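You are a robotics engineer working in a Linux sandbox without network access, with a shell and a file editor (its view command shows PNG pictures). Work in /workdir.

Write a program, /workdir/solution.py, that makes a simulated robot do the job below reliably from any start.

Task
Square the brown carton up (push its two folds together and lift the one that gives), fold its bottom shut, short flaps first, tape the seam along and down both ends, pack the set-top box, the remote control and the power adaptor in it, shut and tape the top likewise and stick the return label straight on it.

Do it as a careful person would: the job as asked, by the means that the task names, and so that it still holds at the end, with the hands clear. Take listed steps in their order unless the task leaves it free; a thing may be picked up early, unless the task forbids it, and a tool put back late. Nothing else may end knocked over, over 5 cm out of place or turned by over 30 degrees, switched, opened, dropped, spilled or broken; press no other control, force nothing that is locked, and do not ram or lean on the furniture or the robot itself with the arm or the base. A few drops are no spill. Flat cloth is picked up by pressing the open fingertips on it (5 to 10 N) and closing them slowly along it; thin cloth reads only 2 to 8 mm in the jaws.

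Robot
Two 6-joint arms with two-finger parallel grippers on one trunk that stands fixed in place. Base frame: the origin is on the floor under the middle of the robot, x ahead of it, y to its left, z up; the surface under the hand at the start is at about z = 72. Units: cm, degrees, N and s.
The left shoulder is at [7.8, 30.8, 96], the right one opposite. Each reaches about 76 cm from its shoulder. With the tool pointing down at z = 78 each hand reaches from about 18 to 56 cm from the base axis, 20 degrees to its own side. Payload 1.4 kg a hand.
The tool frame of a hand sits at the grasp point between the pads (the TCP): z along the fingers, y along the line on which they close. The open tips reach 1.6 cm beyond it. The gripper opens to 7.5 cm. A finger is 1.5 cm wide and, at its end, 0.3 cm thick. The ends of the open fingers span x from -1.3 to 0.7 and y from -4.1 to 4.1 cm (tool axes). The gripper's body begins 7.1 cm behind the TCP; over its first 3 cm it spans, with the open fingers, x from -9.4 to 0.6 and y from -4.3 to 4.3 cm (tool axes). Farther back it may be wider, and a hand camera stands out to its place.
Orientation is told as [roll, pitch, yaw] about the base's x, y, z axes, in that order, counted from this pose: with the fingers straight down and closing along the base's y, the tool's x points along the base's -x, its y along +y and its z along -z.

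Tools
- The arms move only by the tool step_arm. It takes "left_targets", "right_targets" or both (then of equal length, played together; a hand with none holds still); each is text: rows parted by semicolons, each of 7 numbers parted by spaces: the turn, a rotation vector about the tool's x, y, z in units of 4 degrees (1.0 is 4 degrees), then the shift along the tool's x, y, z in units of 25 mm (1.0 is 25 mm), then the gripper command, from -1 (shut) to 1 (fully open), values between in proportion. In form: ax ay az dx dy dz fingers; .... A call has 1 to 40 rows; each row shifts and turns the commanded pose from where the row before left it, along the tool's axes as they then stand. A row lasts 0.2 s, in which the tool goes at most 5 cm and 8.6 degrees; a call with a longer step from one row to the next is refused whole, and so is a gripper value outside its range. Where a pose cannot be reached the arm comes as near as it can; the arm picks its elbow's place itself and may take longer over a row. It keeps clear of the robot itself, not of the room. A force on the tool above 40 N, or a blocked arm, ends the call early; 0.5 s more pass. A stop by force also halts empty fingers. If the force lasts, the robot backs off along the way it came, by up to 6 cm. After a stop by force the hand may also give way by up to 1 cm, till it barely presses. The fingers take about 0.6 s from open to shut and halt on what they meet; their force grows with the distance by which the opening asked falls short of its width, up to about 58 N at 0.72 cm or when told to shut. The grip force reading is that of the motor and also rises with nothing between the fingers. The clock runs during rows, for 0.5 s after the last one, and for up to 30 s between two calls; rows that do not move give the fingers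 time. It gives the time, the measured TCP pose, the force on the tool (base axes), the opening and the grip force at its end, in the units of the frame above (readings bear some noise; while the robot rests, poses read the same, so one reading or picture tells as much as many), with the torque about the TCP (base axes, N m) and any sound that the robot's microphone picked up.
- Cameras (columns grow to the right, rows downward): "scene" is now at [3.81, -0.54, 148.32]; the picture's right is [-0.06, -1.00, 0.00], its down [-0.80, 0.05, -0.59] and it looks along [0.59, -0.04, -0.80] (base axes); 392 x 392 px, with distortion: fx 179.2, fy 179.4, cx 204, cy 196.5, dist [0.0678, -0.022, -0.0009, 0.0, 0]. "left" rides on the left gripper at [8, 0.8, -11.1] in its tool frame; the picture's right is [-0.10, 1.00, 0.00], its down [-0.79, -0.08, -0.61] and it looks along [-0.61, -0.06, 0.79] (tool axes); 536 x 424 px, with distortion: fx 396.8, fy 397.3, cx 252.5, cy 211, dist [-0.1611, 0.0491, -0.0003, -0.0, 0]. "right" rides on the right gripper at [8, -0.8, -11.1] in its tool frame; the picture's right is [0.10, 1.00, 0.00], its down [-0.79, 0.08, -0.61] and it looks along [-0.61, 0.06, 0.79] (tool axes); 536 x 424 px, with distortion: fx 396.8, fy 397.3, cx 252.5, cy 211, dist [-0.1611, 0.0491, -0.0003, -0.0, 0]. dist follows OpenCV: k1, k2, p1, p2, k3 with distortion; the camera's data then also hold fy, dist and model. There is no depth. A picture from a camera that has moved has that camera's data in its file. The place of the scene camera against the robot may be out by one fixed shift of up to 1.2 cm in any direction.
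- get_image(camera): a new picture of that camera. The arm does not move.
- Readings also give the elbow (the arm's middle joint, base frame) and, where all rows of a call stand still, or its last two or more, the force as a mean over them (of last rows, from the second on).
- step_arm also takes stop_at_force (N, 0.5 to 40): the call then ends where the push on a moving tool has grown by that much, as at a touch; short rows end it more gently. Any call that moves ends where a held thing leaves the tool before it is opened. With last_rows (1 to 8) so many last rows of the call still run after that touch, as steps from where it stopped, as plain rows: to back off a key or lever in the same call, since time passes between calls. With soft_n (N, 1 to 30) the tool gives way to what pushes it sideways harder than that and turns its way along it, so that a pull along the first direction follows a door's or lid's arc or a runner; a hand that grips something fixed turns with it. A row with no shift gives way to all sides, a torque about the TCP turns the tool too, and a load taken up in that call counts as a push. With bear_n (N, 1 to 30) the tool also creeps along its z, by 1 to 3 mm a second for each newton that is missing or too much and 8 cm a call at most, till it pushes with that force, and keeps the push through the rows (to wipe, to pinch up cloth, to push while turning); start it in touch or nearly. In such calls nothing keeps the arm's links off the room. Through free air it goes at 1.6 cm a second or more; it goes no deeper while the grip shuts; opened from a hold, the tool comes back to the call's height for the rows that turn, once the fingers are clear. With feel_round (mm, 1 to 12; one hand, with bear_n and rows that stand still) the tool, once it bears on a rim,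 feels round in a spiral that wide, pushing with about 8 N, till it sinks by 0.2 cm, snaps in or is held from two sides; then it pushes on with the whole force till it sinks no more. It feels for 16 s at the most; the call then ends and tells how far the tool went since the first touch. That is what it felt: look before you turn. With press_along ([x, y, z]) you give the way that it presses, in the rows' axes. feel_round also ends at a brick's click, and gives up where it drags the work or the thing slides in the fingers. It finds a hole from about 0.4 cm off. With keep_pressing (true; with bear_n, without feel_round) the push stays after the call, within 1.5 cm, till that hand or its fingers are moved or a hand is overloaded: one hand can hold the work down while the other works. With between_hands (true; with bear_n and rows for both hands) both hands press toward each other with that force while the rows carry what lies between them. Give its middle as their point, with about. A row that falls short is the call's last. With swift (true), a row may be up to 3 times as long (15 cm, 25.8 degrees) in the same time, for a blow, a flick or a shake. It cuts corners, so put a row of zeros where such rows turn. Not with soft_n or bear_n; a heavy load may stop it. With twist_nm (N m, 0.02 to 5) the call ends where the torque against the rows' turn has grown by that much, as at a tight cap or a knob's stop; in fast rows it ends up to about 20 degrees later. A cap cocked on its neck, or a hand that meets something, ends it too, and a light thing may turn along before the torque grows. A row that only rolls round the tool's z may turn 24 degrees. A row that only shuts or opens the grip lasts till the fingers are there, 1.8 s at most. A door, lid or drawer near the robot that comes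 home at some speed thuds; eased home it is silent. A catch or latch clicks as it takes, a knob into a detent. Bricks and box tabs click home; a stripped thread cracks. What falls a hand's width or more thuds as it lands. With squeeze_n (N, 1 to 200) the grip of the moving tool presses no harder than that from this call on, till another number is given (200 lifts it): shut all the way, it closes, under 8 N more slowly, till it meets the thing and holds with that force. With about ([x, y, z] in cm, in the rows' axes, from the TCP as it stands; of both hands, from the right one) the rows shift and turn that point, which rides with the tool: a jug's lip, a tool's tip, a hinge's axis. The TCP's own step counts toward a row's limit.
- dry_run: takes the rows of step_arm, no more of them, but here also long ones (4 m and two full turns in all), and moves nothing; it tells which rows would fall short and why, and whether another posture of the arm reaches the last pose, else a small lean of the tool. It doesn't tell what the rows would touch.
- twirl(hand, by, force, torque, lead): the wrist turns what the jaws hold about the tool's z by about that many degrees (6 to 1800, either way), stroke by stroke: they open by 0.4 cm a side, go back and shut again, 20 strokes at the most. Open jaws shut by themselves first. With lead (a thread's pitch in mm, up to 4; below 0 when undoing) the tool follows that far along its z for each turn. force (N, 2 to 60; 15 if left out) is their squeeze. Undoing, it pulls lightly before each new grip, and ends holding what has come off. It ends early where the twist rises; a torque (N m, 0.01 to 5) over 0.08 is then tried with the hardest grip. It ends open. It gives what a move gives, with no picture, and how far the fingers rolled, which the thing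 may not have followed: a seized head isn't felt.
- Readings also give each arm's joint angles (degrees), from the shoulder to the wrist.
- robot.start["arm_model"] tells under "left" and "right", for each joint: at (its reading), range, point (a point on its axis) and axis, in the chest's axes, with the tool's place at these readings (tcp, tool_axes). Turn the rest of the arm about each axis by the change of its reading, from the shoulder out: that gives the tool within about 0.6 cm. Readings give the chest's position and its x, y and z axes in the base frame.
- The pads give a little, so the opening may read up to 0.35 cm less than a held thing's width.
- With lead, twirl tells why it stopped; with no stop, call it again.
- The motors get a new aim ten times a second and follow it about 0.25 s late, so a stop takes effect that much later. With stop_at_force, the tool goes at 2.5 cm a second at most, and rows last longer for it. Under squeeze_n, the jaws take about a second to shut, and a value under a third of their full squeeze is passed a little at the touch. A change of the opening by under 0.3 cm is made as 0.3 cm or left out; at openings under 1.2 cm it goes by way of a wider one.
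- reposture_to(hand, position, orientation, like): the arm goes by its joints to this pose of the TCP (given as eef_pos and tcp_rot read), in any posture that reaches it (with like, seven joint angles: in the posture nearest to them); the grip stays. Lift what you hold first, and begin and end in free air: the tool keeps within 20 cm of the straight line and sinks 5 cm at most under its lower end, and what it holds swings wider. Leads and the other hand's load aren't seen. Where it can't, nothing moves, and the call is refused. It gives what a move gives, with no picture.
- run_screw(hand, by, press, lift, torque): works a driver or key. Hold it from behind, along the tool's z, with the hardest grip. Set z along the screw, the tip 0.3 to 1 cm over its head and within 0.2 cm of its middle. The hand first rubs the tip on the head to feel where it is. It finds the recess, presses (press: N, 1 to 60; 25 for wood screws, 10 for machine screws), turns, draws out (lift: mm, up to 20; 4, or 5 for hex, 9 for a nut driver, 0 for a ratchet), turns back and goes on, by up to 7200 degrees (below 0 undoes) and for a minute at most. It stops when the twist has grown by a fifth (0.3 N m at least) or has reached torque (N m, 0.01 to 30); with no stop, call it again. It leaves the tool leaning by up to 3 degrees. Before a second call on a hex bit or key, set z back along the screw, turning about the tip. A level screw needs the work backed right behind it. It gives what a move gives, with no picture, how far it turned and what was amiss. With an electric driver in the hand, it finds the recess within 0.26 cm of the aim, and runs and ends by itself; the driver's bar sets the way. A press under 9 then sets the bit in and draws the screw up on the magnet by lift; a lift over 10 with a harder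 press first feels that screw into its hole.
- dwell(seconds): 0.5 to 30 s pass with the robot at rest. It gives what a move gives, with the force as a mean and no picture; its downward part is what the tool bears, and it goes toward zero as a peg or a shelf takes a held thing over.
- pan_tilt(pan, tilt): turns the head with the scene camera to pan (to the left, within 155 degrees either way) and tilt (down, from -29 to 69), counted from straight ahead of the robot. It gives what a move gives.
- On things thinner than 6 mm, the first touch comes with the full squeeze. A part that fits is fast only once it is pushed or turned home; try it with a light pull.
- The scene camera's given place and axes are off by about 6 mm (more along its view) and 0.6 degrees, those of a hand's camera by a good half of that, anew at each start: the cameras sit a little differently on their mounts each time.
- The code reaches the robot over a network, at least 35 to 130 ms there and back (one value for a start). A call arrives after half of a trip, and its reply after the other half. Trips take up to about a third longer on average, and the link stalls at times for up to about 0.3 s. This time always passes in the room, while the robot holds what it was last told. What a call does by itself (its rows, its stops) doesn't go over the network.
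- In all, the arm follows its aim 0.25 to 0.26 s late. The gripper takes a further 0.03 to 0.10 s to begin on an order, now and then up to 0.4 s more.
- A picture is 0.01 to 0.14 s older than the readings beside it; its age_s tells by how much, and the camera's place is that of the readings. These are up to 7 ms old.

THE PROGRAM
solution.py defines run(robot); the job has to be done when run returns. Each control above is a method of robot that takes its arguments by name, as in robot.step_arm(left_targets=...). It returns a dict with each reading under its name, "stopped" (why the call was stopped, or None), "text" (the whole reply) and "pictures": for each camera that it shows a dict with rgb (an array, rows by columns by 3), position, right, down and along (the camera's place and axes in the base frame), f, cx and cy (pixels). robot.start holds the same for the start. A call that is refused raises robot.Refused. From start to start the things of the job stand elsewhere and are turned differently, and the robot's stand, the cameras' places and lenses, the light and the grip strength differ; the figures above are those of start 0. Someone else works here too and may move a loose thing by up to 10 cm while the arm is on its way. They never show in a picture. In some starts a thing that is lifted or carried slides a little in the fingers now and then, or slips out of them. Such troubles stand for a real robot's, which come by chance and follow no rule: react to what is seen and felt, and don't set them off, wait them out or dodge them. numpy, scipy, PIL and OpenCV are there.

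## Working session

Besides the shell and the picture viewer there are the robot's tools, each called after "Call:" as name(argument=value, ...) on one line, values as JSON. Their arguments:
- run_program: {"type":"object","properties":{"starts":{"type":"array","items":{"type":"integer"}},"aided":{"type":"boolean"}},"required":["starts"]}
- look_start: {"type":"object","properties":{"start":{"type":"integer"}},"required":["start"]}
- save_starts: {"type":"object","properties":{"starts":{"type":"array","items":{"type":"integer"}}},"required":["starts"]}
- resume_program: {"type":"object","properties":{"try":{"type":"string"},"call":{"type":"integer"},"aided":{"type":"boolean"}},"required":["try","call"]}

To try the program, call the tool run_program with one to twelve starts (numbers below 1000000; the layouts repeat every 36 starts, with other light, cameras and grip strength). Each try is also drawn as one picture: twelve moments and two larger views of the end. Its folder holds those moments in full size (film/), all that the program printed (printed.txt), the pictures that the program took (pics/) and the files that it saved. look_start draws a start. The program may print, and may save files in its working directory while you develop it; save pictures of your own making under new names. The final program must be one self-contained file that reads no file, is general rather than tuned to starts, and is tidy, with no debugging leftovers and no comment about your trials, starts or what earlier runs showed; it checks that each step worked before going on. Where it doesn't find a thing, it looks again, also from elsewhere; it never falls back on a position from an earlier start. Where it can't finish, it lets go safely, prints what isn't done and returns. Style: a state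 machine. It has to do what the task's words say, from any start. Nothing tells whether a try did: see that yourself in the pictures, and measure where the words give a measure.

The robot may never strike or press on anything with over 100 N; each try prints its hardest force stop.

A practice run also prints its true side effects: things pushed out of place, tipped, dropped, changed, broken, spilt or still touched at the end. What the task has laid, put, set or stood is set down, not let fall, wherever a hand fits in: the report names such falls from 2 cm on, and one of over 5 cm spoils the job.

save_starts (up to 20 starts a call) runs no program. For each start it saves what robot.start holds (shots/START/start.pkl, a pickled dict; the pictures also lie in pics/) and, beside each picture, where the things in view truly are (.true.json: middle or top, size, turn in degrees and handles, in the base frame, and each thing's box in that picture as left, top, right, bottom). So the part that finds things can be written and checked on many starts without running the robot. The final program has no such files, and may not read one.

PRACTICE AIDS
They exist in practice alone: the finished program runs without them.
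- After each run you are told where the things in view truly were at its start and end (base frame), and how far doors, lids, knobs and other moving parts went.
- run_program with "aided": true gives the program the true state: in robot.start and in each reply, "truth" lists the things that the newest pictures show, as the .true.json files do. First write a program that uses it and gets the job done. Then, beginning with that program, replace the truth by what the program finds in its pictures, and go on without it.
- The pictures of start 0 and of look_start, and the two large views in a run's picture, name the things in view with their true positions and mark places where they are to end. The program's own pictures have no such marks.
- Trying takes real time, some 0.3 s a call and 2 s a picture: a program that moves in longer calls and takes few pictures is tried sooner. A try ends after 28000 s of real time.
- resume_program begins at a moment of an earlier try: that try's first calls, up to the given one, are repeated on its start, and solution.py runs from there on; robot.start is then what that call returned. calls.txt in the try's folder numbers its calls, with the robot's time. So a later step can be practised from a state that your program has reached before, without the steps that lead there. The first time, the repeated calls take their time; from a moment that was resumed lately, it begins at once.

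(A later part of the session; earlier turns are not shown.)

```bash
cd /workdir && cat parts && wc -l src/*.py && cat mk.sh && cat src/core.py src/body.py
```

```text
core body arms cam things eyes bench ways plans moves job
  154 src/arms.py
  108 src/bench.py
  127 src/body.py
  206 src/cam.py
  237 src/core.py
   91 src/dev.py
  117 src/eyes.py
  236 src/job.py
  186 src/moves.py
  150 src/plans.py
  284 src/things.py
  142 src/ways.py
 2038 total
#!/bin/bash
# mk.sh 'python lines' [runs/DIR:call ...]
(for f in $(cat parts) dev; do cat src/$f.py; done; [ -f ex/cur.py ] && cat ex/cur.py; echo "$1") > solution.py; shift
for m in "$@"; do d=$(ls -d runs/${m%%:*}); n=${m##*:}; t=$(grep "^$n " $d/calls.txt | cut -d" " -f2); echo "RESUME.append(($t, $n, '$(base64 -w0 $d/mark_$n.pkl)'))" >> solution.py; done
python -c "import ast;ast.parse(open('solution.py').read())"
"""Erects, fills, tapes and labels a carton with two soft arms. Units: cm, degrees, N."""
import copy
import functools
import itertools
import math

import cv2
import numpy as np
from scipy.optimize import least_squares
from scipy.sparse.csgraph import dijkstra
from scipy.spatial.distance import cdist
from scipy.spatial.transform import Rotation

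# ---------------------------------------------------------------- geometry

X, Y, Z = np.eye(3)
DOWN = np.diag([-1.0, 1.0, -1.0])
TABLE = 72.0


class Trouble(Exception):
    """A step did not come out as it should."""


def vec(*values):
    return np.array(values, float)


def norm(v):
    return math.sqrt(np.dot(v, v))


def unit(v):
    return np.asarray(v, float) / (norm(v) + 1e-12)


def level(v, z=0.0):
    return vec(v[0], v[1], z)


def wrap(angle, period=360.0):
    return (angle + period / 2) % period - period / 2


def heading(angle):
    return vec(math.cos(math.radians(angle)), math.sin(math.radians(angle)), 0)


def bearing(v):
    return math.degrees(math.atan2(v[1], v[0]))


def from_rotvec(v):
    return cv2.Rodrigues(np.radians(v))[0]


def rotvec(R):
    return np.degrees(Rotation.from_matrix(R).as_rotvec())


def turn(axis, angle):
    return from_rotvec(unit(axis) * angle)


def axes(z, x):
    """Tool frame with the fingers along z and the camera's side towards x."""
    z = unit(z)
    x = unit(np.asarray(x, float) - np.dot(x, z) * z)
    return np.column_stack([x, np.cross(z, x), z])


def leaning(out, angle, side=X, side_angle=0.0):
    """The way of fingers that point down, with the wrist leant towards out and towards side."""
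    return unit(-Z - math.tan(math.radians(angle)) * out - math.tan(math.radians(side_angle)) * side)


def best_of(options, scores, enough=np.inf):
    """The option whose worst score is highest, and that score; scores(option) yields them one by one."""
    best, top = None, -np.inf
    for option in options:
        worst = np.inf
        for score in scores(option):
            worst = min(worst, score)
            if worst <= top:
                break
        if worst > top:
            best, top = option, worst
            if top >= enough:
                break
    return best, top


class Block:
    """A box in the room: its middle, axes and size."""

    CORNERS = np.array(list(itertools.product((-0.5, 0.5), repeat=3)))
    FACES = [(0, 1, 3, 2), (4, 5, 7, 6), (0, 1, 5, 4), (2, 3, 7, 6), (0, 2, 6, 4), (1, 3, 7, 5)]

    def __init__(self, centre, size, R=np.eye(3)):
        self.centre, self.size, self.R = np.asarray(centre, float), np.asarray(size, float), R
        self.planes = np.column_stack([R.T, -R.T @ self.centre])

    @classmethod
    def between(cls, low, high):
        return cls(np.add(low, high) / 2, np.subtract(high, low))

    @property
    def yaw(self):
        return bearing(self.R[:, 0])

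    def placed(self, origin, R):
        return Block(origin + R @ self.centre, self.size, R @ self.R)

    def faces(self):
        return (self.centre + (self.CORNERS * self.size) @ self.R.T)[self.FACES, :]

    def balls(self, step=2.0):
        """Points on the faces, as balls of no radius."""
        grid = np.array(list(itertools.product(*[np.linspace(-0.5, 0.5, max(2, round(s / step) + 1)) for s in self.size])))
        points = self.centre + (grid[np.abs(grid).max(1) > 0.499] * self.size) @ self.R.T
        return np.c_[points, np.zeros(len(points))]


def gaps(balls, blocks):
    """How far each ball (x, y, z, radius) lies outside each block."""
    x, y, z = (np.abs(np.array([block.planes for block in blocks]) @ np.vstack([balls[:, :3].T, np.ones(len(balls))]))
               - np.array([block.size for block in blocks])[..., None] / 2).transpose(1, 0, 2)
    inside = np.maximum(np.maximum(x, y), z)
    return np.where(inside < 0, inside, np.sqrt(np.maximum(x, 0) ** 2 + np.maximum(y, 0) ** 2 + np.maximum(z, 0) ** 2)) - balls[:, 3]


def placed(balls, origin, R):
    moved = balls.copy()
    moved[:, :3] = origin + balls[:, :3] @ R.T
    return moved


def clearance(balls, blocks):
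    return float(gaps(balls, blocks).min()) if len(blocks) else 99.0


def apart(a, b):
    return float((cdist(a[:, :3], b[:, :3]) - a[:, 3:] - b[:, 3]).min())


# ---------------------------------------------------------------- the arms' build

SIDE = {"left": 1.0, "right": -1.0}
OTHER = {"left": "right", "right": "left"}
LIMITS = np.array([[-148, 173], [-88, 118], [2, 175], [-88, 88], [2, 178], [-118, 118]], float)
SHOULDER = vec(6, -30, 96)
MIRROR = np.diag([1.0, -1.0, 1.0])
TOOL_ZERO = np.array([[1.0, 0, 0], [0, 0, 1], [0, -1, 0]])
UPPER_ARM, FOREARM, WRIST = 26.4, math.hypot(6.0, 24.5), 7.4
FOREARM_BEND = math.degrees(math.atan2(6.0, 24.5))
TIP = vec(-0.3, 0, 1.6)


def shoulder(hand):
    return SHOULDER * (1, -SIDE[hand], 1)


def solve_arm(hand, p, R):
    """The six joint angles of a pose and their least margin to a limit in degrees (below 0: out of reach)."""
    if hand == "left":
        p, R = MIRROR @ p, MIRROR @ R @ MIRROR
    w = p - 16.63 * R[:, 2] - 4.4 * R[:, 0] - SHOULDER
    swing = math.atan2(w[1], w[0])
    c, s = math.cos(swing), math.sin(swing)
    M = np.array([[c, s, 0], [-s, c, 0], [0, 0, 1]]) @ R @ TOOL_ZERO.T
    pitch = math.atan2(M[0, 1], M[2, 1])
    r, h = math.hypot(w[0], w[1]) - 2.0 - WRIST * math.sin(pitch), w[2] - WRIST * math.cos(pitch)
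    d = math.hypot(r, h)
    bend = math.acos(max(-1.0, min(1.0, (d * d - UPPER_ARM ** 2 - FOREARM ** 2) / (2 * UPPER_ARM * FOREARM))))
    lift = math.degrees(math.atan2(r, h) - math.atan2(FOREARM * math.sin(bend), UPPER_ARM + FOREARM * math.cos(bend)))
    elbow = math.degrees(bend) + FOREARM_BEND
    q = vec(math.degrees(swing), lift, elbow, wrap(math.degrees(pitch) - lift - elbow),
            math.degrees(math.acos(max(-1.0, min(1.0, M[1, 1])))), math.degrees(math.atan2(M[1, 0], -M[1, 2])))
    return q, float(min((q - LIMITS[:, 0]).min(), (LIMITS[:, 1] - q).min(), 6.0 * (UPPER_ARM + FOREARM - d)))


def arm_joints(hand, q):
    """Where the shoulder, the elbow, its outer corner and the two wrist joints lie."""
    swing, a, b, c = np.radians((q[0], q[1], q[1] + q[2], q[1] + q[2] + q[3]))
    r, h = np.cumsum([(2.0, 0.0), (UPPER_ARM * math.sin(a), UPPER_ARM * math.cos(a)), (-6 * math.cos(b), 6 * math.sin(b)),
                      (24.5 * math.sin(b), 24.5 * math.cos(b)), (WRIST * math.sin(c), WRIST * math.cos(c))], 0).T
    return shoulder(hand) + np.column_stack([r * math.cos(swing), -SIDE[hand] * r * math.sin(swing), h])


def arm_pose(hand, q):
    """Pose of the TCP at these joint angles."""
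    R = turn(Z, q[0]) @ turn(Y, q[1] + q[2] + q[3]) @ turn(X, q[4]) @ turn(Y, q[5]) @ TOOL_ZERO
    if hand == "left":
        R = MIRROR @ R @ MIRROR
    return arm_joints(hand, q)[-1] + 16.63 * R[:, 2] + 4.4 * R[:, 0], R


def jacobian(hand, q):
    """Shift (cm) and turn (degrees) of the TCP for each degree of each joint."""
    p, R = arm_pose(hand, q)
    moved = [arm_pose(hand, q + 0.01 * e) for e in np.eye(6)]
    return np.array([np.r_[p2 - p, rotvec(R2 @ R.T)] for p2, R2 in moved]).T / 0.01


class Aim:
    """A pose for the TCP, the opening of the jaws, and the push to give at a point of the tool."""

    def __init__(self, p, R, gap=None, push=(0, 0, 0), at=TIP):
        self.p, self.R, self.gap = np.asarray(p, float), R, gap
        self.push, self.at = np.asarray(push, float), np.asarray(at, float)

    @property
    def tip(self):
        return self.p + self.R @ TIP

    @property
    def point(self):
        return self.p + self.R @ self.at

    def but(self, shift=(0, 0, 0), gap=None, push=None):
        return Aim(self.p + shift, self.R, self.gap if gap is None else gap, self.push if push is None else push, self.at)

    def slack(self, shift=(0, 0, 0), gap=None):
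        return self.but(shift, gap, (0, 0, 0))

    def towards(self, other, share):
        R = self.R @ from_rotvec(share * rotvec(self.R.T @ other.R))
        p = (1 - share) * (self.p + self.R @ other.at) + share * other.point - R @ other.at
        return Aim(p, R, other.gap, (1 - share) * self.push + share * other.push, other.at)


def tip_at(point, R, gap=0.0, push=(0, 0, 0)):
    return Aim(np.asarray(point, float) - R @ TIP, R, gap, push)


def margin(hand, aim):
    return solve_arm(hand, aim.p, aim.R)[1]


# ---------------------------------------------------------------- room for the arms

def finger_balls():
    depth = np.arange(0, 7.4, 1.2)
    back, thick = np.interp(depth, (0, 5.5, 7.3), (-1.2, -4.5, -9)), np.interp(depth, (0, 2, 7), (0.3, 0.7, 3))
    return np.array([(x, y, 1.6 - d, 0) for d, b, t in zip(depth, back, thick)
                     for x in np.linspace(b, 0.7, round((0.7 - b) / 2) + 1) for y in (0, t)])


FINGER = finger_balls()
PALM = Block.between((-9.4, -5, -10), (0.6, 5, -7.1)).balls(3.0)
HAND_BODY = np.r_[PALM, Block.between((6.7, -2, -12.6), (9.5, 2, -9.8)).balls(3.0),
                  np.linspace((-4.4, 0, -13, 3.8), (-4.4, 0, -17, 3.8), 2), np.linspace((0, 0, -16, 0.5), (6, 0, -12.5, 0.5), 4)]
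LINK_RADIUS = 4.2
LINK_SHARES = np.r_[np.linspace(*np.eye(5)[:2], 5)[2:], np.linspace(*np.eye(5)[2:4], 6), np.eye(5)[4:]]
LEVERS = np.radians((55, 55, 42, 24, 20, 12))
STAND = Block.between((-30, -50, 0), (16.5, 50, 85.5))
TRUNK = [Block((0, y, 96), (27, 17, 30)) for y in (-30, 30)] + [Block((0, 0, 120), (12, 14, 80))]
TABLE_TOP = Block.between((-200, -200, 0), (200, 200, TABLE))
NOTHING = np.zeros((0, 4))


@functools.lru_cache(64)
def hand_outline(gap, skip):
    finger = FINGER[FINGER[:, 2] <= 1.6 - skip] + (0, gap / 2, 0, 0)
    return np.concatenate([finger, finger * (1, -1, 1, 1), HAND_BODY])


def hand_balls(aim, skip=0.0, held=NOTHING):
    """Outline of a hand and of what it holds, without the last centimetres of its fingers."""
    return placed(np.concatenate([hand_outline(round(aim.gap or 0.0, 1), skip), held]), aim.p, aim.R)


def link_balls(hand, q):
    return np.column_stack([LINK_SHARES @ arm_joints(hand, q), np.full(len(LINK_SHARES), LINK_RADIUS)])


def arm_balls(hand, aim, held=NOTHING):
    return np.concatenate([hand_balls(aim, held=held), link_balls(hand, solve_arm(hand, aim.p, aim.R)[0])])


def room(hand, aim, blocks, touched=(), held=NOTHING, other=None):
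    """What a pose has to spare: from the joints' limits, from things, from the other arm and, beyond the
    fingertips, from what they touch."""
    q, reach = solve_arm(hand, aim.p, aim.R)
    spare = min(reach / 5 - 0.4, 2.5)
    if spare < -0.4:
        return spare - 3
    own, links = hand_balls(aim, held=held), link_balls(hand, q)
    whole = np.concatenate([own, links])
    spare = min(spare, clearance(own, TRUNK), clearance(whole, [STAND, *blocks]) - 0.3)
    if spare > -1 and len(touched):
        balls = np.concatenate([hand_balls(aim, 2.0), links])
        scale = 8 / np.minimum(np.abs((balls[:, :3] - aim.tip) @ aim.R[:, 2]) + (balls[:, 3] > 0) * 8 + 0.1, 8)
        spare = min(spare, (gaps(balls, touched) * scale).min())
    if spare > -1 and other is not None:
        spare = min(spare, apart(whole, other) - 1.5)
    return float(spare)


def postures(hand, point, tilts=range(0, 76, 8), rolls=(0, 45, -45, 90, -90)):
    """Tool frames for a hand at a point: every lean of the fingers, with a few rolls about them."""
    back = unit(level(shoulder(hand) - point))
    upright = axes(-Z, back)
    for tilt in tilts:
        for way in np.arange(0, 360, max(12, 500 / (tilt + 1))):
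            leaning = turn(turn(Z, way) @ np.cross(Z, back), tilt) @ upright
            for roll in rolls:
                yield leaning @ turn(Z, roll)


def rest_aim(hand):
    """Beside the table, out of the head camera's sight."""
    return Aim(*arm_pose(hand, vec(-48, 8, 98, 72, 90, 0)))


def find_way(hand, start, goal, spare):
    """Joint angles to swing through from one aim to another; spare(aim) tells the room at a pose."""
    ends = [solve_arm(hand, aim.p, aim.R)[0] for aim in (start, goal)]
    tight = [spare(start), spare(goal)]

    def free(q):
        aim = Aim(*arm_pose(hand, q), start.gap)
        need = min(1.8, *(s - 0.3 + 0.06 * np.abs(q - end) @ LEVERS for s, end in zip(tight, ends)))
        return spare(aim) >= need

    def passable(a, b):
        count = math.ceil(np.abs(a - b) @ LEVERS / 3.5) + 1
        return all(free(a + (b - a) * k / count) for k in sorted(range(1, count), key=lambda k: -(k & -k)))

    if passable(*ends):
        return ends[1:]
    rest = rest_aim(hand)
    seeds = ends + [solve_arm(hand, rest.p, rest.R)[0]]
    for aim, away in itertools.product((start, goal), (5, 11)):
        seeds += [solve_arm(hand, aim.p + away * way, aim.R)[0] for way in (Z, -aim.R[:, 2], unit(Z - aim.R[:, 2]))]
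    nodes, known, rng = ends + [q for q in seeds[2:] if free(q)], {}, np.random.default_rng(0)
    for spread in (8, 14, 22, 30):
        guesses = rng.dirichlet(np.full(len(seeds), 0.15), 45) @ seeds + rng.normal(0, spread, (45, 6)) - (0, spread, 0, 0, 0, 0)
        nodes += [q for q in guesses if free(q)]
        cost = cdist(nodes * LEVERS, nodes * LEVERS) + 6
        for (i, j), good in known.items():
            cost[i, j] = cost[j, i] = cost[i, j] * good
        for _ in range(70):
            before, path = dijkstra(cost, indices=0, return_predecessors=True)[1], [1]
            while path[0] > 0:
                path.insert(0, before[path[0]])
            if path[0] < 0:
                break
            for i, j in zip(path, path[1:]):
                if (i, j) not in known:
                    known[i, j] = passable(nodes[i], nodes[j])
                if not known[i, j]:
                    cost[i, j] = cost[j, i] = 0
                    break
            else:
                return [nodes[i] for i in path[1:]]
    raise Trouble(f"no free way for the {hand} arm")


def arm_parts(hand, aim):
    """The fingers, the palm, the rest of the hand and the links, each a group of balls with a convex outline."""
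    balls, n = hand_balls(aim), len(FINGER)
    links = np.r_[[(*shoulder(hand), 5.0)], link_balls(hand, solve_arm(hand, aim.p, aim.R)[0])]
    return np.split(balls, (n, 2 * n, 2 * n + len(PALM))) + [links[k:k + 2] for k in range(len(links) - 1)]
```

```bash
cd /workdir && cat src/arms.py src/cam.py
```

```text
# ---------------------------------------------------------------- moving the arms

STIFFNESS = vec(78, 78, 78, 10, 10, 10)
FRICTION_LAG = vec(0.25, 0.7, 0.5, 0.45, 0.45, 0.4)
SAFE_LOW, SAFE_HIGH = LIMITS[:, 0] + vec(1, 1, 16, 0.7, 3, 1), LIMITS[:, 1] - vec(1, 1, 1, 0.7, 3, 1)
WIDEST = 7.5


class Load:
    """What a hand holds, in its tool frame: outline, weight and centre of mass."""

    def __init__(self, balls=NOTHING, weight=0.0, middle=TIP):
        self.balls, self.weight, self.middle = balls, weight, middle


class Arms:
    """Moves the soft arms: makes up for the joints' offsets and friction, and bends the command for a wanted push."""

    def __init__(self, robot):
        self.robot, self.reply, self.heard = robot, robot.start, ""
        self.offset = {hand: np.zeros(6) for hand in SIDE}
        self.trim = {hand: np.zeros(6) for hand in SIDE}
        self.load = {hand: Load() for hand in SIDE}
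        self.gap = {hand: min(WIDEST, self.opening(hand)) for hand in SIDE}
        self.sent, self.aim, self.lead, self.last_q = {}, {}, {}, {}
        for hand in SIDE:
            self.resync(hand)

    def reading(self, hand):
        R = Rotation.from_euler("xyz", self.reply[hand + "_tcp_rot"], degrees=True).as_matrix() @ DOWN
        return vec(*self.reply[hand + "_eef_pos"]), R

    def angles(self, hand):
        return solve_arm(hand, *self.reading(hand))[0] + self.offset[hand]

    def now(self, hand):
        return Aim(*arm_pose(hand, self.angles(hand)), self.opening(hand), at=self.aim[hand].at if hand in self.aim else TIP)

    def opening(self, hand):
        return float(self.reply[hand + "_opening"])

    def lag(self, hand):
        """How far a pushing hand has stayed short of its aim."""
        return float((self.aim[hand].point - self.now(hand).point) @ unit(self.aim[hand].push))

    def balls(self, hand):
        return arm_balls(hand, self.now(hand), self.load[hand].balls)

    def resync(self, hand):
        """Takes up the measured pose as the one to go on from."""
        self.sent[hand], self.aim[hand] = self.reading(hand), self.now(hand).but(gap=self.gap[hand])
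        self.last_q[hand], self.lead[hand] = self.angles(hand), np.zeros(6)

    def command(self, hand, aim):
        q = np.clip(solve_arm(hand, aim.p, aim.R)[0], SAFE_LOW - 3, SAFE_HIGH + 3)
        self.lead[hand] = np.clip(self.lead[hand] + 2.0 * (q - self.last_q[hand]), -FRICTION_LAG, FRICTION_LAG)
        self.last_q[hand] = q
        bend, load = 0.0, self.load[hand]
        if aim.push.any() or load.weight:
            torque = np.cross(aim.R @ aim.at, aim.push) + np.cross(aim.R @ load.middle, load.weight * Z)
            wrench = 0.01 * np.r_[np.degrees(aim.push + load.weight * Z), torque]
            bend = np.degrees(jacobian(hand, q).T @ wrench / STIFFNESS)
        return arm_pose(hand, np.clip(q - self.offset[hand] + self.lead[hand] + self.trim[hand] + bend, SAFE_LOW, SAFE_HIGH))

    def play(self, steps, **options):
        """Runs equally long lists of aims; False if the robot stopped early."""
        rows = {hand: [] for hand in steps}
        for aims in zip(*steps.values()):
            goal = {hand: self.command(hand, aim) for hand, aim in zip(steps, aims)}
            parts = max(math.ceil(max(norm(p - self.sent[hand][0]) / 4.8, norm(rotvec(self.sent[hand][1].T @ R)) / 8.3, 0.1))
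                        for hand, (p, R) in goal.items())
            for hand, aim in zip(steps, aims):
                (p0, R0), (p, R) = self.sent[hand], goal[hand]
                if aim.gap is not None:
                    self.gap[hand] = aim.gap
                spin = rotvec(R0.T @ R) / parts
                for k in range(parts):
                    shift = (R0 @ from_rotvec(spin * k)).T @ (p - p0) / parts
                    rows[hand].append(" ".join("%.5f" % v for v in (*spin / 4, *shift / 2.5, 2 * self.gap[hand] / WIDEST - 1)))
                self.sent[hand], self.aim[hand] = (p, R), aim.but(gap=self.gap[hand])
        for first in range(0, len(next(iter(rows.values()))), 40):
            targets = {hand + "_targets": "; ".join(r[first:first + 40]) for hand, r in rows.items()}
            self.reply = self.robot.step_arm(**targets, **options)
            self.heard += "".join(line for line in self.reply["text"].splitlines() if "heard" in line)
            if self.reply["stopped"] or "out of reach" in self.reply["text"]:
                for hand in steps:
                    self.resync(hand)
                return False
        return True

    def move(self, ways, speed=3.0, spin=7.0, hold=0, **options):
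        """Straight moves through one or more aims for each hand; speed and spin are those of one row."""
        ways = {hand: way if isinstance(way, list) else [way] for hand, way in ways.items()}
        steps, before = {hand: [] for hand in ways}, dict(self.aim)
        for aims in zip(*ways.values()):
            count = max(math.ceil(max(norm(aim.p - before[hand].p) / speed, norm(rotvec(before[hand].R.T @ aim.R)) / spin,
                                      norm(aim.push - before[hand].push) / 3.0, 0.1)) for hand, aim in zip(ways, aims))
            for hand, aim in zip(ways, aims):
                steps[hand] += [before[hand].towards(aim, k / count) for k in range(1, count + 1)]
                before[hand] = aim
        return self.play({hand: s + s[-1:] * hold for hand, s in steps.items()}, **options)

    def swing_steps(self, hand, way, goal, speed=4.0):
        """The aims of a move by the joints, with a short halt at each corner."""
        steps, q0 = [], self.last_q[hand]
        for q1 in way:
            poses = [arm_pose(hand, q0 + (q1 - q0) * k / 8) for k in range(9)]
            count = math.ceil(8 / speed * max(max(norm(p1 - p0), norm(rotvec(R0.T @ R1)) / 1.9, 0.01)
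                                              for (p0, R0), (p1, R1) in zip(poses, poses[1:])))
            steps += [Aim(*arm_pose(hand, q0 + (q1 - q0) * min(k / count, 1))) for k in range(1, count + 2)]
            q0 = q1
        return steps[:-1] + [goal]

    def settle(self, *hands, tolerance=0.2, tries=3):
        """Corrects what is left between the aims and the measured poses, in free air."""
        for _ in range(tries):
            off = [hand for hand in hands if norm(self.now(hand).point - self.aim[hand].point) > tolerance]
            if not off:
                return
            for hand in off:
                error = np.clip(self.last_q[hand] - self.angles(hand), -3, 3)
                wanted = np.where(np.abs(error) > 0.12, np.sign(error) * FRICTION_LAG, self.lead[hand])
                turned = np.abs(wanted - self.lead[hand]) > FRICTION_LAG
                self.trim[hand] = np.clip(self.trim[hand] + np.where(turned, 0.6, 0.9) * error, -4, 4)
                self.lead[hand] = np.where(turned, 0.6 * wanted, self.lead[hand])
            self.play({hand: [self.aim[hand]] for hand in off})

    def grip(self, hand, gap, **options):
        return self.play({hand: [self.aim[hand].but(gap=gap)] * 4}, **options)

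    def dwell(self, seconds):
        self.reply = self.robot.dwell(seconds=seconds)

    def travel(self, goals, blocks):
        """Swings the hands to their aims, round the blocks and round each other."""
        stands = {hand: self.balls(hand) for hand in SIDE}
        steps = {}
        for hand, goal in goals.items():
            held, other = self.load[hand].balls, stands[OTHER[hand]]
            start = self.aim[hand].but(gap=self.opening(hand))
            way = find_way(hand, start, goal.but(gap=start.gap), lambda aim: room(hand, aim, blocks, held=held, other=other))
            steps[hand] = self.swing_steps(hand, way, goal)
            stands[hand] = arm_balls(hand, goal, held)
        longest = max(map(len, steps.values()))
        together = {hand: s + s[-1:] * (longest - len(s)) for hand, s in steps.items()}
        if len(steps) == 2 and all(apart(*(arm_balls(hand, together[hand][k], self.load[hand].balls) for hand in SIDE)) > 5
                                   for k in range(0, longest, 2)):
            arrived = self.play(together)
        else:
            arrived = all(self.play({hand: s}) for hand, s in steps.items())
        if not arrived:
            raise Trouble("an arm was stopped on its way")


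# ---------------------------------------------------------------- pictures

def ramp(value, low, high):
    return np.clip((value - low) / (high - low), 0, 1)


class View:
    """A picture freed of distortion, with its camera. The columns of R are its right, its down and the line of sight."""

    def __init__(self, picture):
        self.at = np.asarray(picture["position"], float)
        u, _, vt = np.linalg.svd(np.column_stack([picture["right"], picture["down"], picture["along"]]))
        self.R = u @ vt
        self.focal, self.middle = vec(picture["f"], picture.get("fy", picture["f"])), vec(picture["cx"], picture["cy"])
        K = np.r_[np.c_[np.diag(self.focal), self.middle], [Z]]
        rgb = np.asarray(picture["rgb"], np.float32)
        maps = cv2.initUndistortRectifyMap(K, vec(*picture.get("dist", np.zeros(5))), None, K, rgb.shape[1::-1], cv2.CV_32FC1)
        self.rgb = np.maximum(cv2.remap(rgb, *maps, cv2.INTER_CUBIC), 0)
        self.open = cv2.remap(np.ones(rgb.shape[:2], np.float32), *maps, cv2.INTER_LINEAR) > 0.99

    def local(self, points):
        return (points - self.at) @ self.R

    def pixels(self, local):
        return local[..., :2] / np.maximum(local[..., 2:], 0.5) * self.focal + self.middle

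    def project(self, points):
        return self.pixels(self.local(points))

    def rays(self, pixels):
        """Lines of sight in the camera's own axes."""
        return np.concatenate([(pixels - self.middle) / self.focal, np.ones_like(pixels[..., :1])], -1)

    def on_level(self, pixels, z):
        rays = self.rays(np.asarray(pixels, float)) @ self.R.T
        return self.at + rays * (z - self.at[2]) / np.minimum(rays[..., 2:], -1e-3)

    def shape(self, pixel_groups):
        """Mask of the convex hulls of groups of pixels."""
        mask = np.zeros(self.open.shape, np.uint8)
        for pixels in pixel_groups:
            corners = np.round(16 * np.clip(pixels.reshape(-1, 2), -2000, 2500)).astype(np.int32)
            cv2.fillConvexPoly(mask, cv2.convexHull(corners), 1, shift=4)
        return mask > 0

    def without(self, ball_groups, pad):
        """The same view with all that these bodies cover left out."""
        ring, groups = np.array([heading(a)[:2] for a in range(0, 360, 45)]), []
        for balls in ball_groups:
            local = self.local(balls[:, :3])
            ahead = local[:, 2] > 1.5
            if ahead.any():
                radius = (balls[ahead, 3] + pad) * self.focal[0] / local[ahead, 2]
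                groups.append(self.pixels(local[ahead])[:, None] + radius[:, None, None] * ring)
        rest = copy.copy(self)
        rest.open = self.open & ~self.shape(groups)
        return rest

    def table_colour(self):
        """The colour of the lit table top: the greenest that is common where the table must be."""
        rows, cols = np.indices(self.open.shape)
        spot = self.on_level(np.stack([cols, rows], -1), TABLE)
        rgb = cv2.GaussianBlur(self.rgb, (0, 0), 1) + 1
        colours = rgb[self.open & (rgb[..., 1] > 50) & (np.abs(spot[..., :2] - (56, -22)) < (20, 34)).all(-1)]
        if len(colours) < 300:
            return None
        redness = np.log(colours[:, 0] / colours[:, 1])
        steps = np.arange(-0.5, 0.5, 0.01)
        counts = np.array([(np.abs(redness - step) < 0.025).sum() for step in steps])
        first = int(np.argmax(counts > 0.2 * counts.max()))
        colours = colours[np.abs(redness - steps[first + counts[first:first + 8].argmax()]) < 0.03]
        return np.median(colours[colours[:, 1] >= np.median(colours[:, 1])], 0)

    def balance(self, table_colour):
        """Works out the colour measures, in which the lit table is a neutral 1."""
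        self.rgb = self.rgb / table_colour.astype(np.float32)
        r, g, b = np.moveaxis(cv2.GaussianBlur(self.rgb, (0, 0), 0.5), -1, 0)
        self.light, self.warm = (r + g + b) / 3, r - b
        self.warmth, self.redness = (r - b) / (r + b + 0.12), (r - g) / (r + g + 0.12)
        self.pinkness = (r + b - 2 * g) / (2 * g + 0.12)


def sample(image, pixels):
    pixels = pixels.astype(np.float32)
    return cv2.remap(image.astype(np.float32), pixels[..., 0], pixels[..., 1], cv2.INTER_LINEAR)


class Look:
    """How a kind of thing shows in a view: how like it each pixel is, and a measure that steps at its edge."""

    def __init__(self, view, likeness, contrast):
        self.view, self.likeness, self.contrast = view, likeness.astype(np.float32), contrast
        self.votes = np.where(view.open, 2 * self.likeness - 1, 0).astype(np.float32)

    def cover(self, faces):
        return self.view.shape(self.view.project(faces))

    def score(self, faces):
        """The votes within an outline, weighted by the size of a pixel on the table."""
        return float(self.votes[self.cover(faces)].sum() * ((self.view.at[2] - TABLE) / self.view.focal[0]) ** 2)

    def agreement(self, faces):
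        """Which share of an outline is in sight, and how well it is filled by the thing and only just."""
        inside = self.cover(faces)
        width = 2 * max(2, round(0.08 * math.sqrt(inside.sum()))) + 1
        ring = (cv2.dilate(inside.astype(np.uint8), np.ones((width, width))) > 0) & ~inside & self.view.open
        seen = inside & self.view.open
        filled = self.likeness[seen].sum() / (seen.sum() + self.likeness[ring].sum() + 1)
        return seen.sum() / (inside.sum() + 1), float(filled)

    def edges(self, faces, reach, shares):
        """For points on the outline of faces (camera axes): which are usable, their normals and the edge's pixels."""
        view = self.view
        points = edge_points(faces, shares)
        pixels = view.pixels(points)
        along = view.pixels(points + 0.01 * (np.roll(faces, -1, 1) - faces)[:, :, None]) - pixels
        normals = along[..., ::-1] * (1, -1) / (np.linalg.norm(along, axis=-1, keepdims=True) + 1e-9)
        inward = view.pixels(points + 0.01 * (faces.mean(1)[:, None, None] - points)) - pixels
        normals *= -np.sign((normals * inward).sum(-1, keepdims=True))
        pixels, normals = pixels.reshape(-1, 2), normals.reshape(-1, 2)
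        usable = ~pierces(view.rays(pixels + 0.3 * normals), faces) & (points[..., 2].ravel() > 3)
        offsets = np.arange(-reach - 3, reach + 3.1, 0.5)
        lines = pixels[:, None] + offsets[:, None] * normals[:, None]
        like, contrast, seen = (sample(image, lines) for image in (self.likeness, self.contrast, view.open))
        window = lambda image, a, b: sum(image[:, 6 + k:len(offsets) - 6 + k] for k in range(a, b + 1)) / (b - a + 1)
        step = np.maximum(window(contrast, -3, -1) - window(contrast, 1, 3), 0)
        gate = ramp(window(like, -6, -2) - window(like, 2, 6), 0.15, 0.6) * (window(seen, -6, 6) > 0.99)
        strength = step * gate / (1 + (offsets[6:-6] / reach) ** 2)
        peak = strength.argmax(1)
        near = np.abs(np.arange(strength.shape[1]) - peak[:, None]) <= 3
        found = (near * step ** 3 * offsets[6:-6]).sum(1) / ((near * step ** 3).sum(1) + 1e-12)
        usable &= (gate[np.arange(len(peak)), peak] > 0.5) & (strength.max(1) > 0.01) & (seen[:, len(offsets) // 2] > 0.99)
        return usable, normals[usable], (pixels + found[:, None] * normals)[usable]


def edge_points(faces, shares):
    return faces[:, :, None] + shares[:, None] * (np.roll(faces, -1, 1) - faces)[:, :, None]


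def pierces(rays, faces):
    """Whether rays from the origin go through any of the parallelograms."""
    frames = np.stack([faces[:, 0], faces[:, 1] - faces[:, 0], faces[:, 3] - faces[:, 0]], -1)
    k = np.einsum("fij,nj->nfi", np.linalg.pinv(frames), rays)
    return ((k[..., 1:] > 0) & (k[..., 1:] < k[..., :1])).all(-1).any(1)


def fit_edges(looks, model, spread, reaches, noise, start=None):
    """Fits numbers, each about 0 with its spread, so that the outlines of model(numbers) lie on the looks' edges.

    The model gives faces in each camera's axes. Reach and noise are in cm at the thing. Returns the numbers,
    how uncertain they still are, and for each look how many edge points agree."""
    spread, shares = np.asarray(spread, float), np.linspace(0.06, 0.94, 9)
    x = np.zeros(len(spread)) if start is None else start / spread
    for reach in reaches:
        faces = model(x * spread)
        scales = [look.view.focal[0] / max(8, np.median(f[..., 2])) for look, f in zip(looks, faces)]
        edges = [look.edges(f, max(2, round(reach * scale)), shares) for look, f, scale in zip(looks, faces, scales)]

        def misses(x):
            return [((look.view.pixels(edge_points(f, shares).reshape(-1, 3)[usable]) - target) * normals).sum(1) / scale
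                    for look, f, scale, (usable, normals, target) in zip(looks, model(x * spread), scales, edges)]

        parts = misses(x)
        miss = np.concatenate(parts)
        slope = np.array([np.concatenate(misses(x + 1e-3 * e)) - miss for e in np.eye(len(x))]).T / 1e-3
        share = np.concatenate([np.full(len(part), 8 / max(len(part), 20)) for part in parts]) / noise ** 2
        step = np.zeros(len(x))
        for width in (2 * reach, reach / 2, reach / 4, reach / 5):
            weight = share / (1 + ((miss + slope @ step) / width) ** 2) ** 2
            normal = slope.T @ (weight[:, None] * slope) + np.eye(len(x))
            step = -np.linalg.solve(normal, slope.T @ (weight * miss) + x)
        x = x + step
    return x * spread, np.sqrt(np.diag(np.linalg.inv(normal))) * spread, [int((np.abs(m) < 0.35).sum()) for m in misses(x)]


PLAN_CORNER, PLAN_STEP, PLAN_SHAPE = vec(100, 45, 0), 0.4, (220, 320)


def plan_spots(z):
    """The places that the pixels of a plan of the table stand for."""
    rows, cols = np.indices(PLAN_SHAPE)
    return level(PLAN_CORNER, z) - PLAN_STEP * (rows[..., None] * X + cols[..., None] * Y)


def plan(view, image, z):
    return sample(image, view.project(plan_spots(z)))


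def search_plan(look, outlines, z, allowed):
    """Where on the table an outline fits best. The outlines are faces about a middle: {yaw: (middle, faces)}."""
    view, best = look.view, (-np.inf, None, None)
    votes = plan(view, look.votes, z)
    for yaw, (middle, faces) in outlines.items():
        spots = np.clip((level(middle, z) - view.on_level(view.project(faces), z))[..., 1::-1], -45, 45) / PLAN_STEP
        half = int(np.abs(spots).max()) + 5
        inside = np.zeros((2 * half + 1,) * 2, np.uint8)
        for face in spots:
            cv2.fillConvexPoly(inside, np.round(16 * (face + half)).astype(np.int32), 1, shift=4)
        pattern = 1.5 * inside - 0.5 * cv2.dilate(inside, np.ones((7, 7)))
        score = np.where(allowed, cv2.filter2D(votes, -1, pattern, borderType=cv2.BORDER_CONSTANT), -np.inf)
        row, col = np.unravel_index(score.argmax(), score.shape)
        if score[row, col] > best[0]:
            best = (score[row, col], PLAN_CORNER - PLAN_STEP * vec(row, col, 0), float(yaw))
    return best[1:]
```

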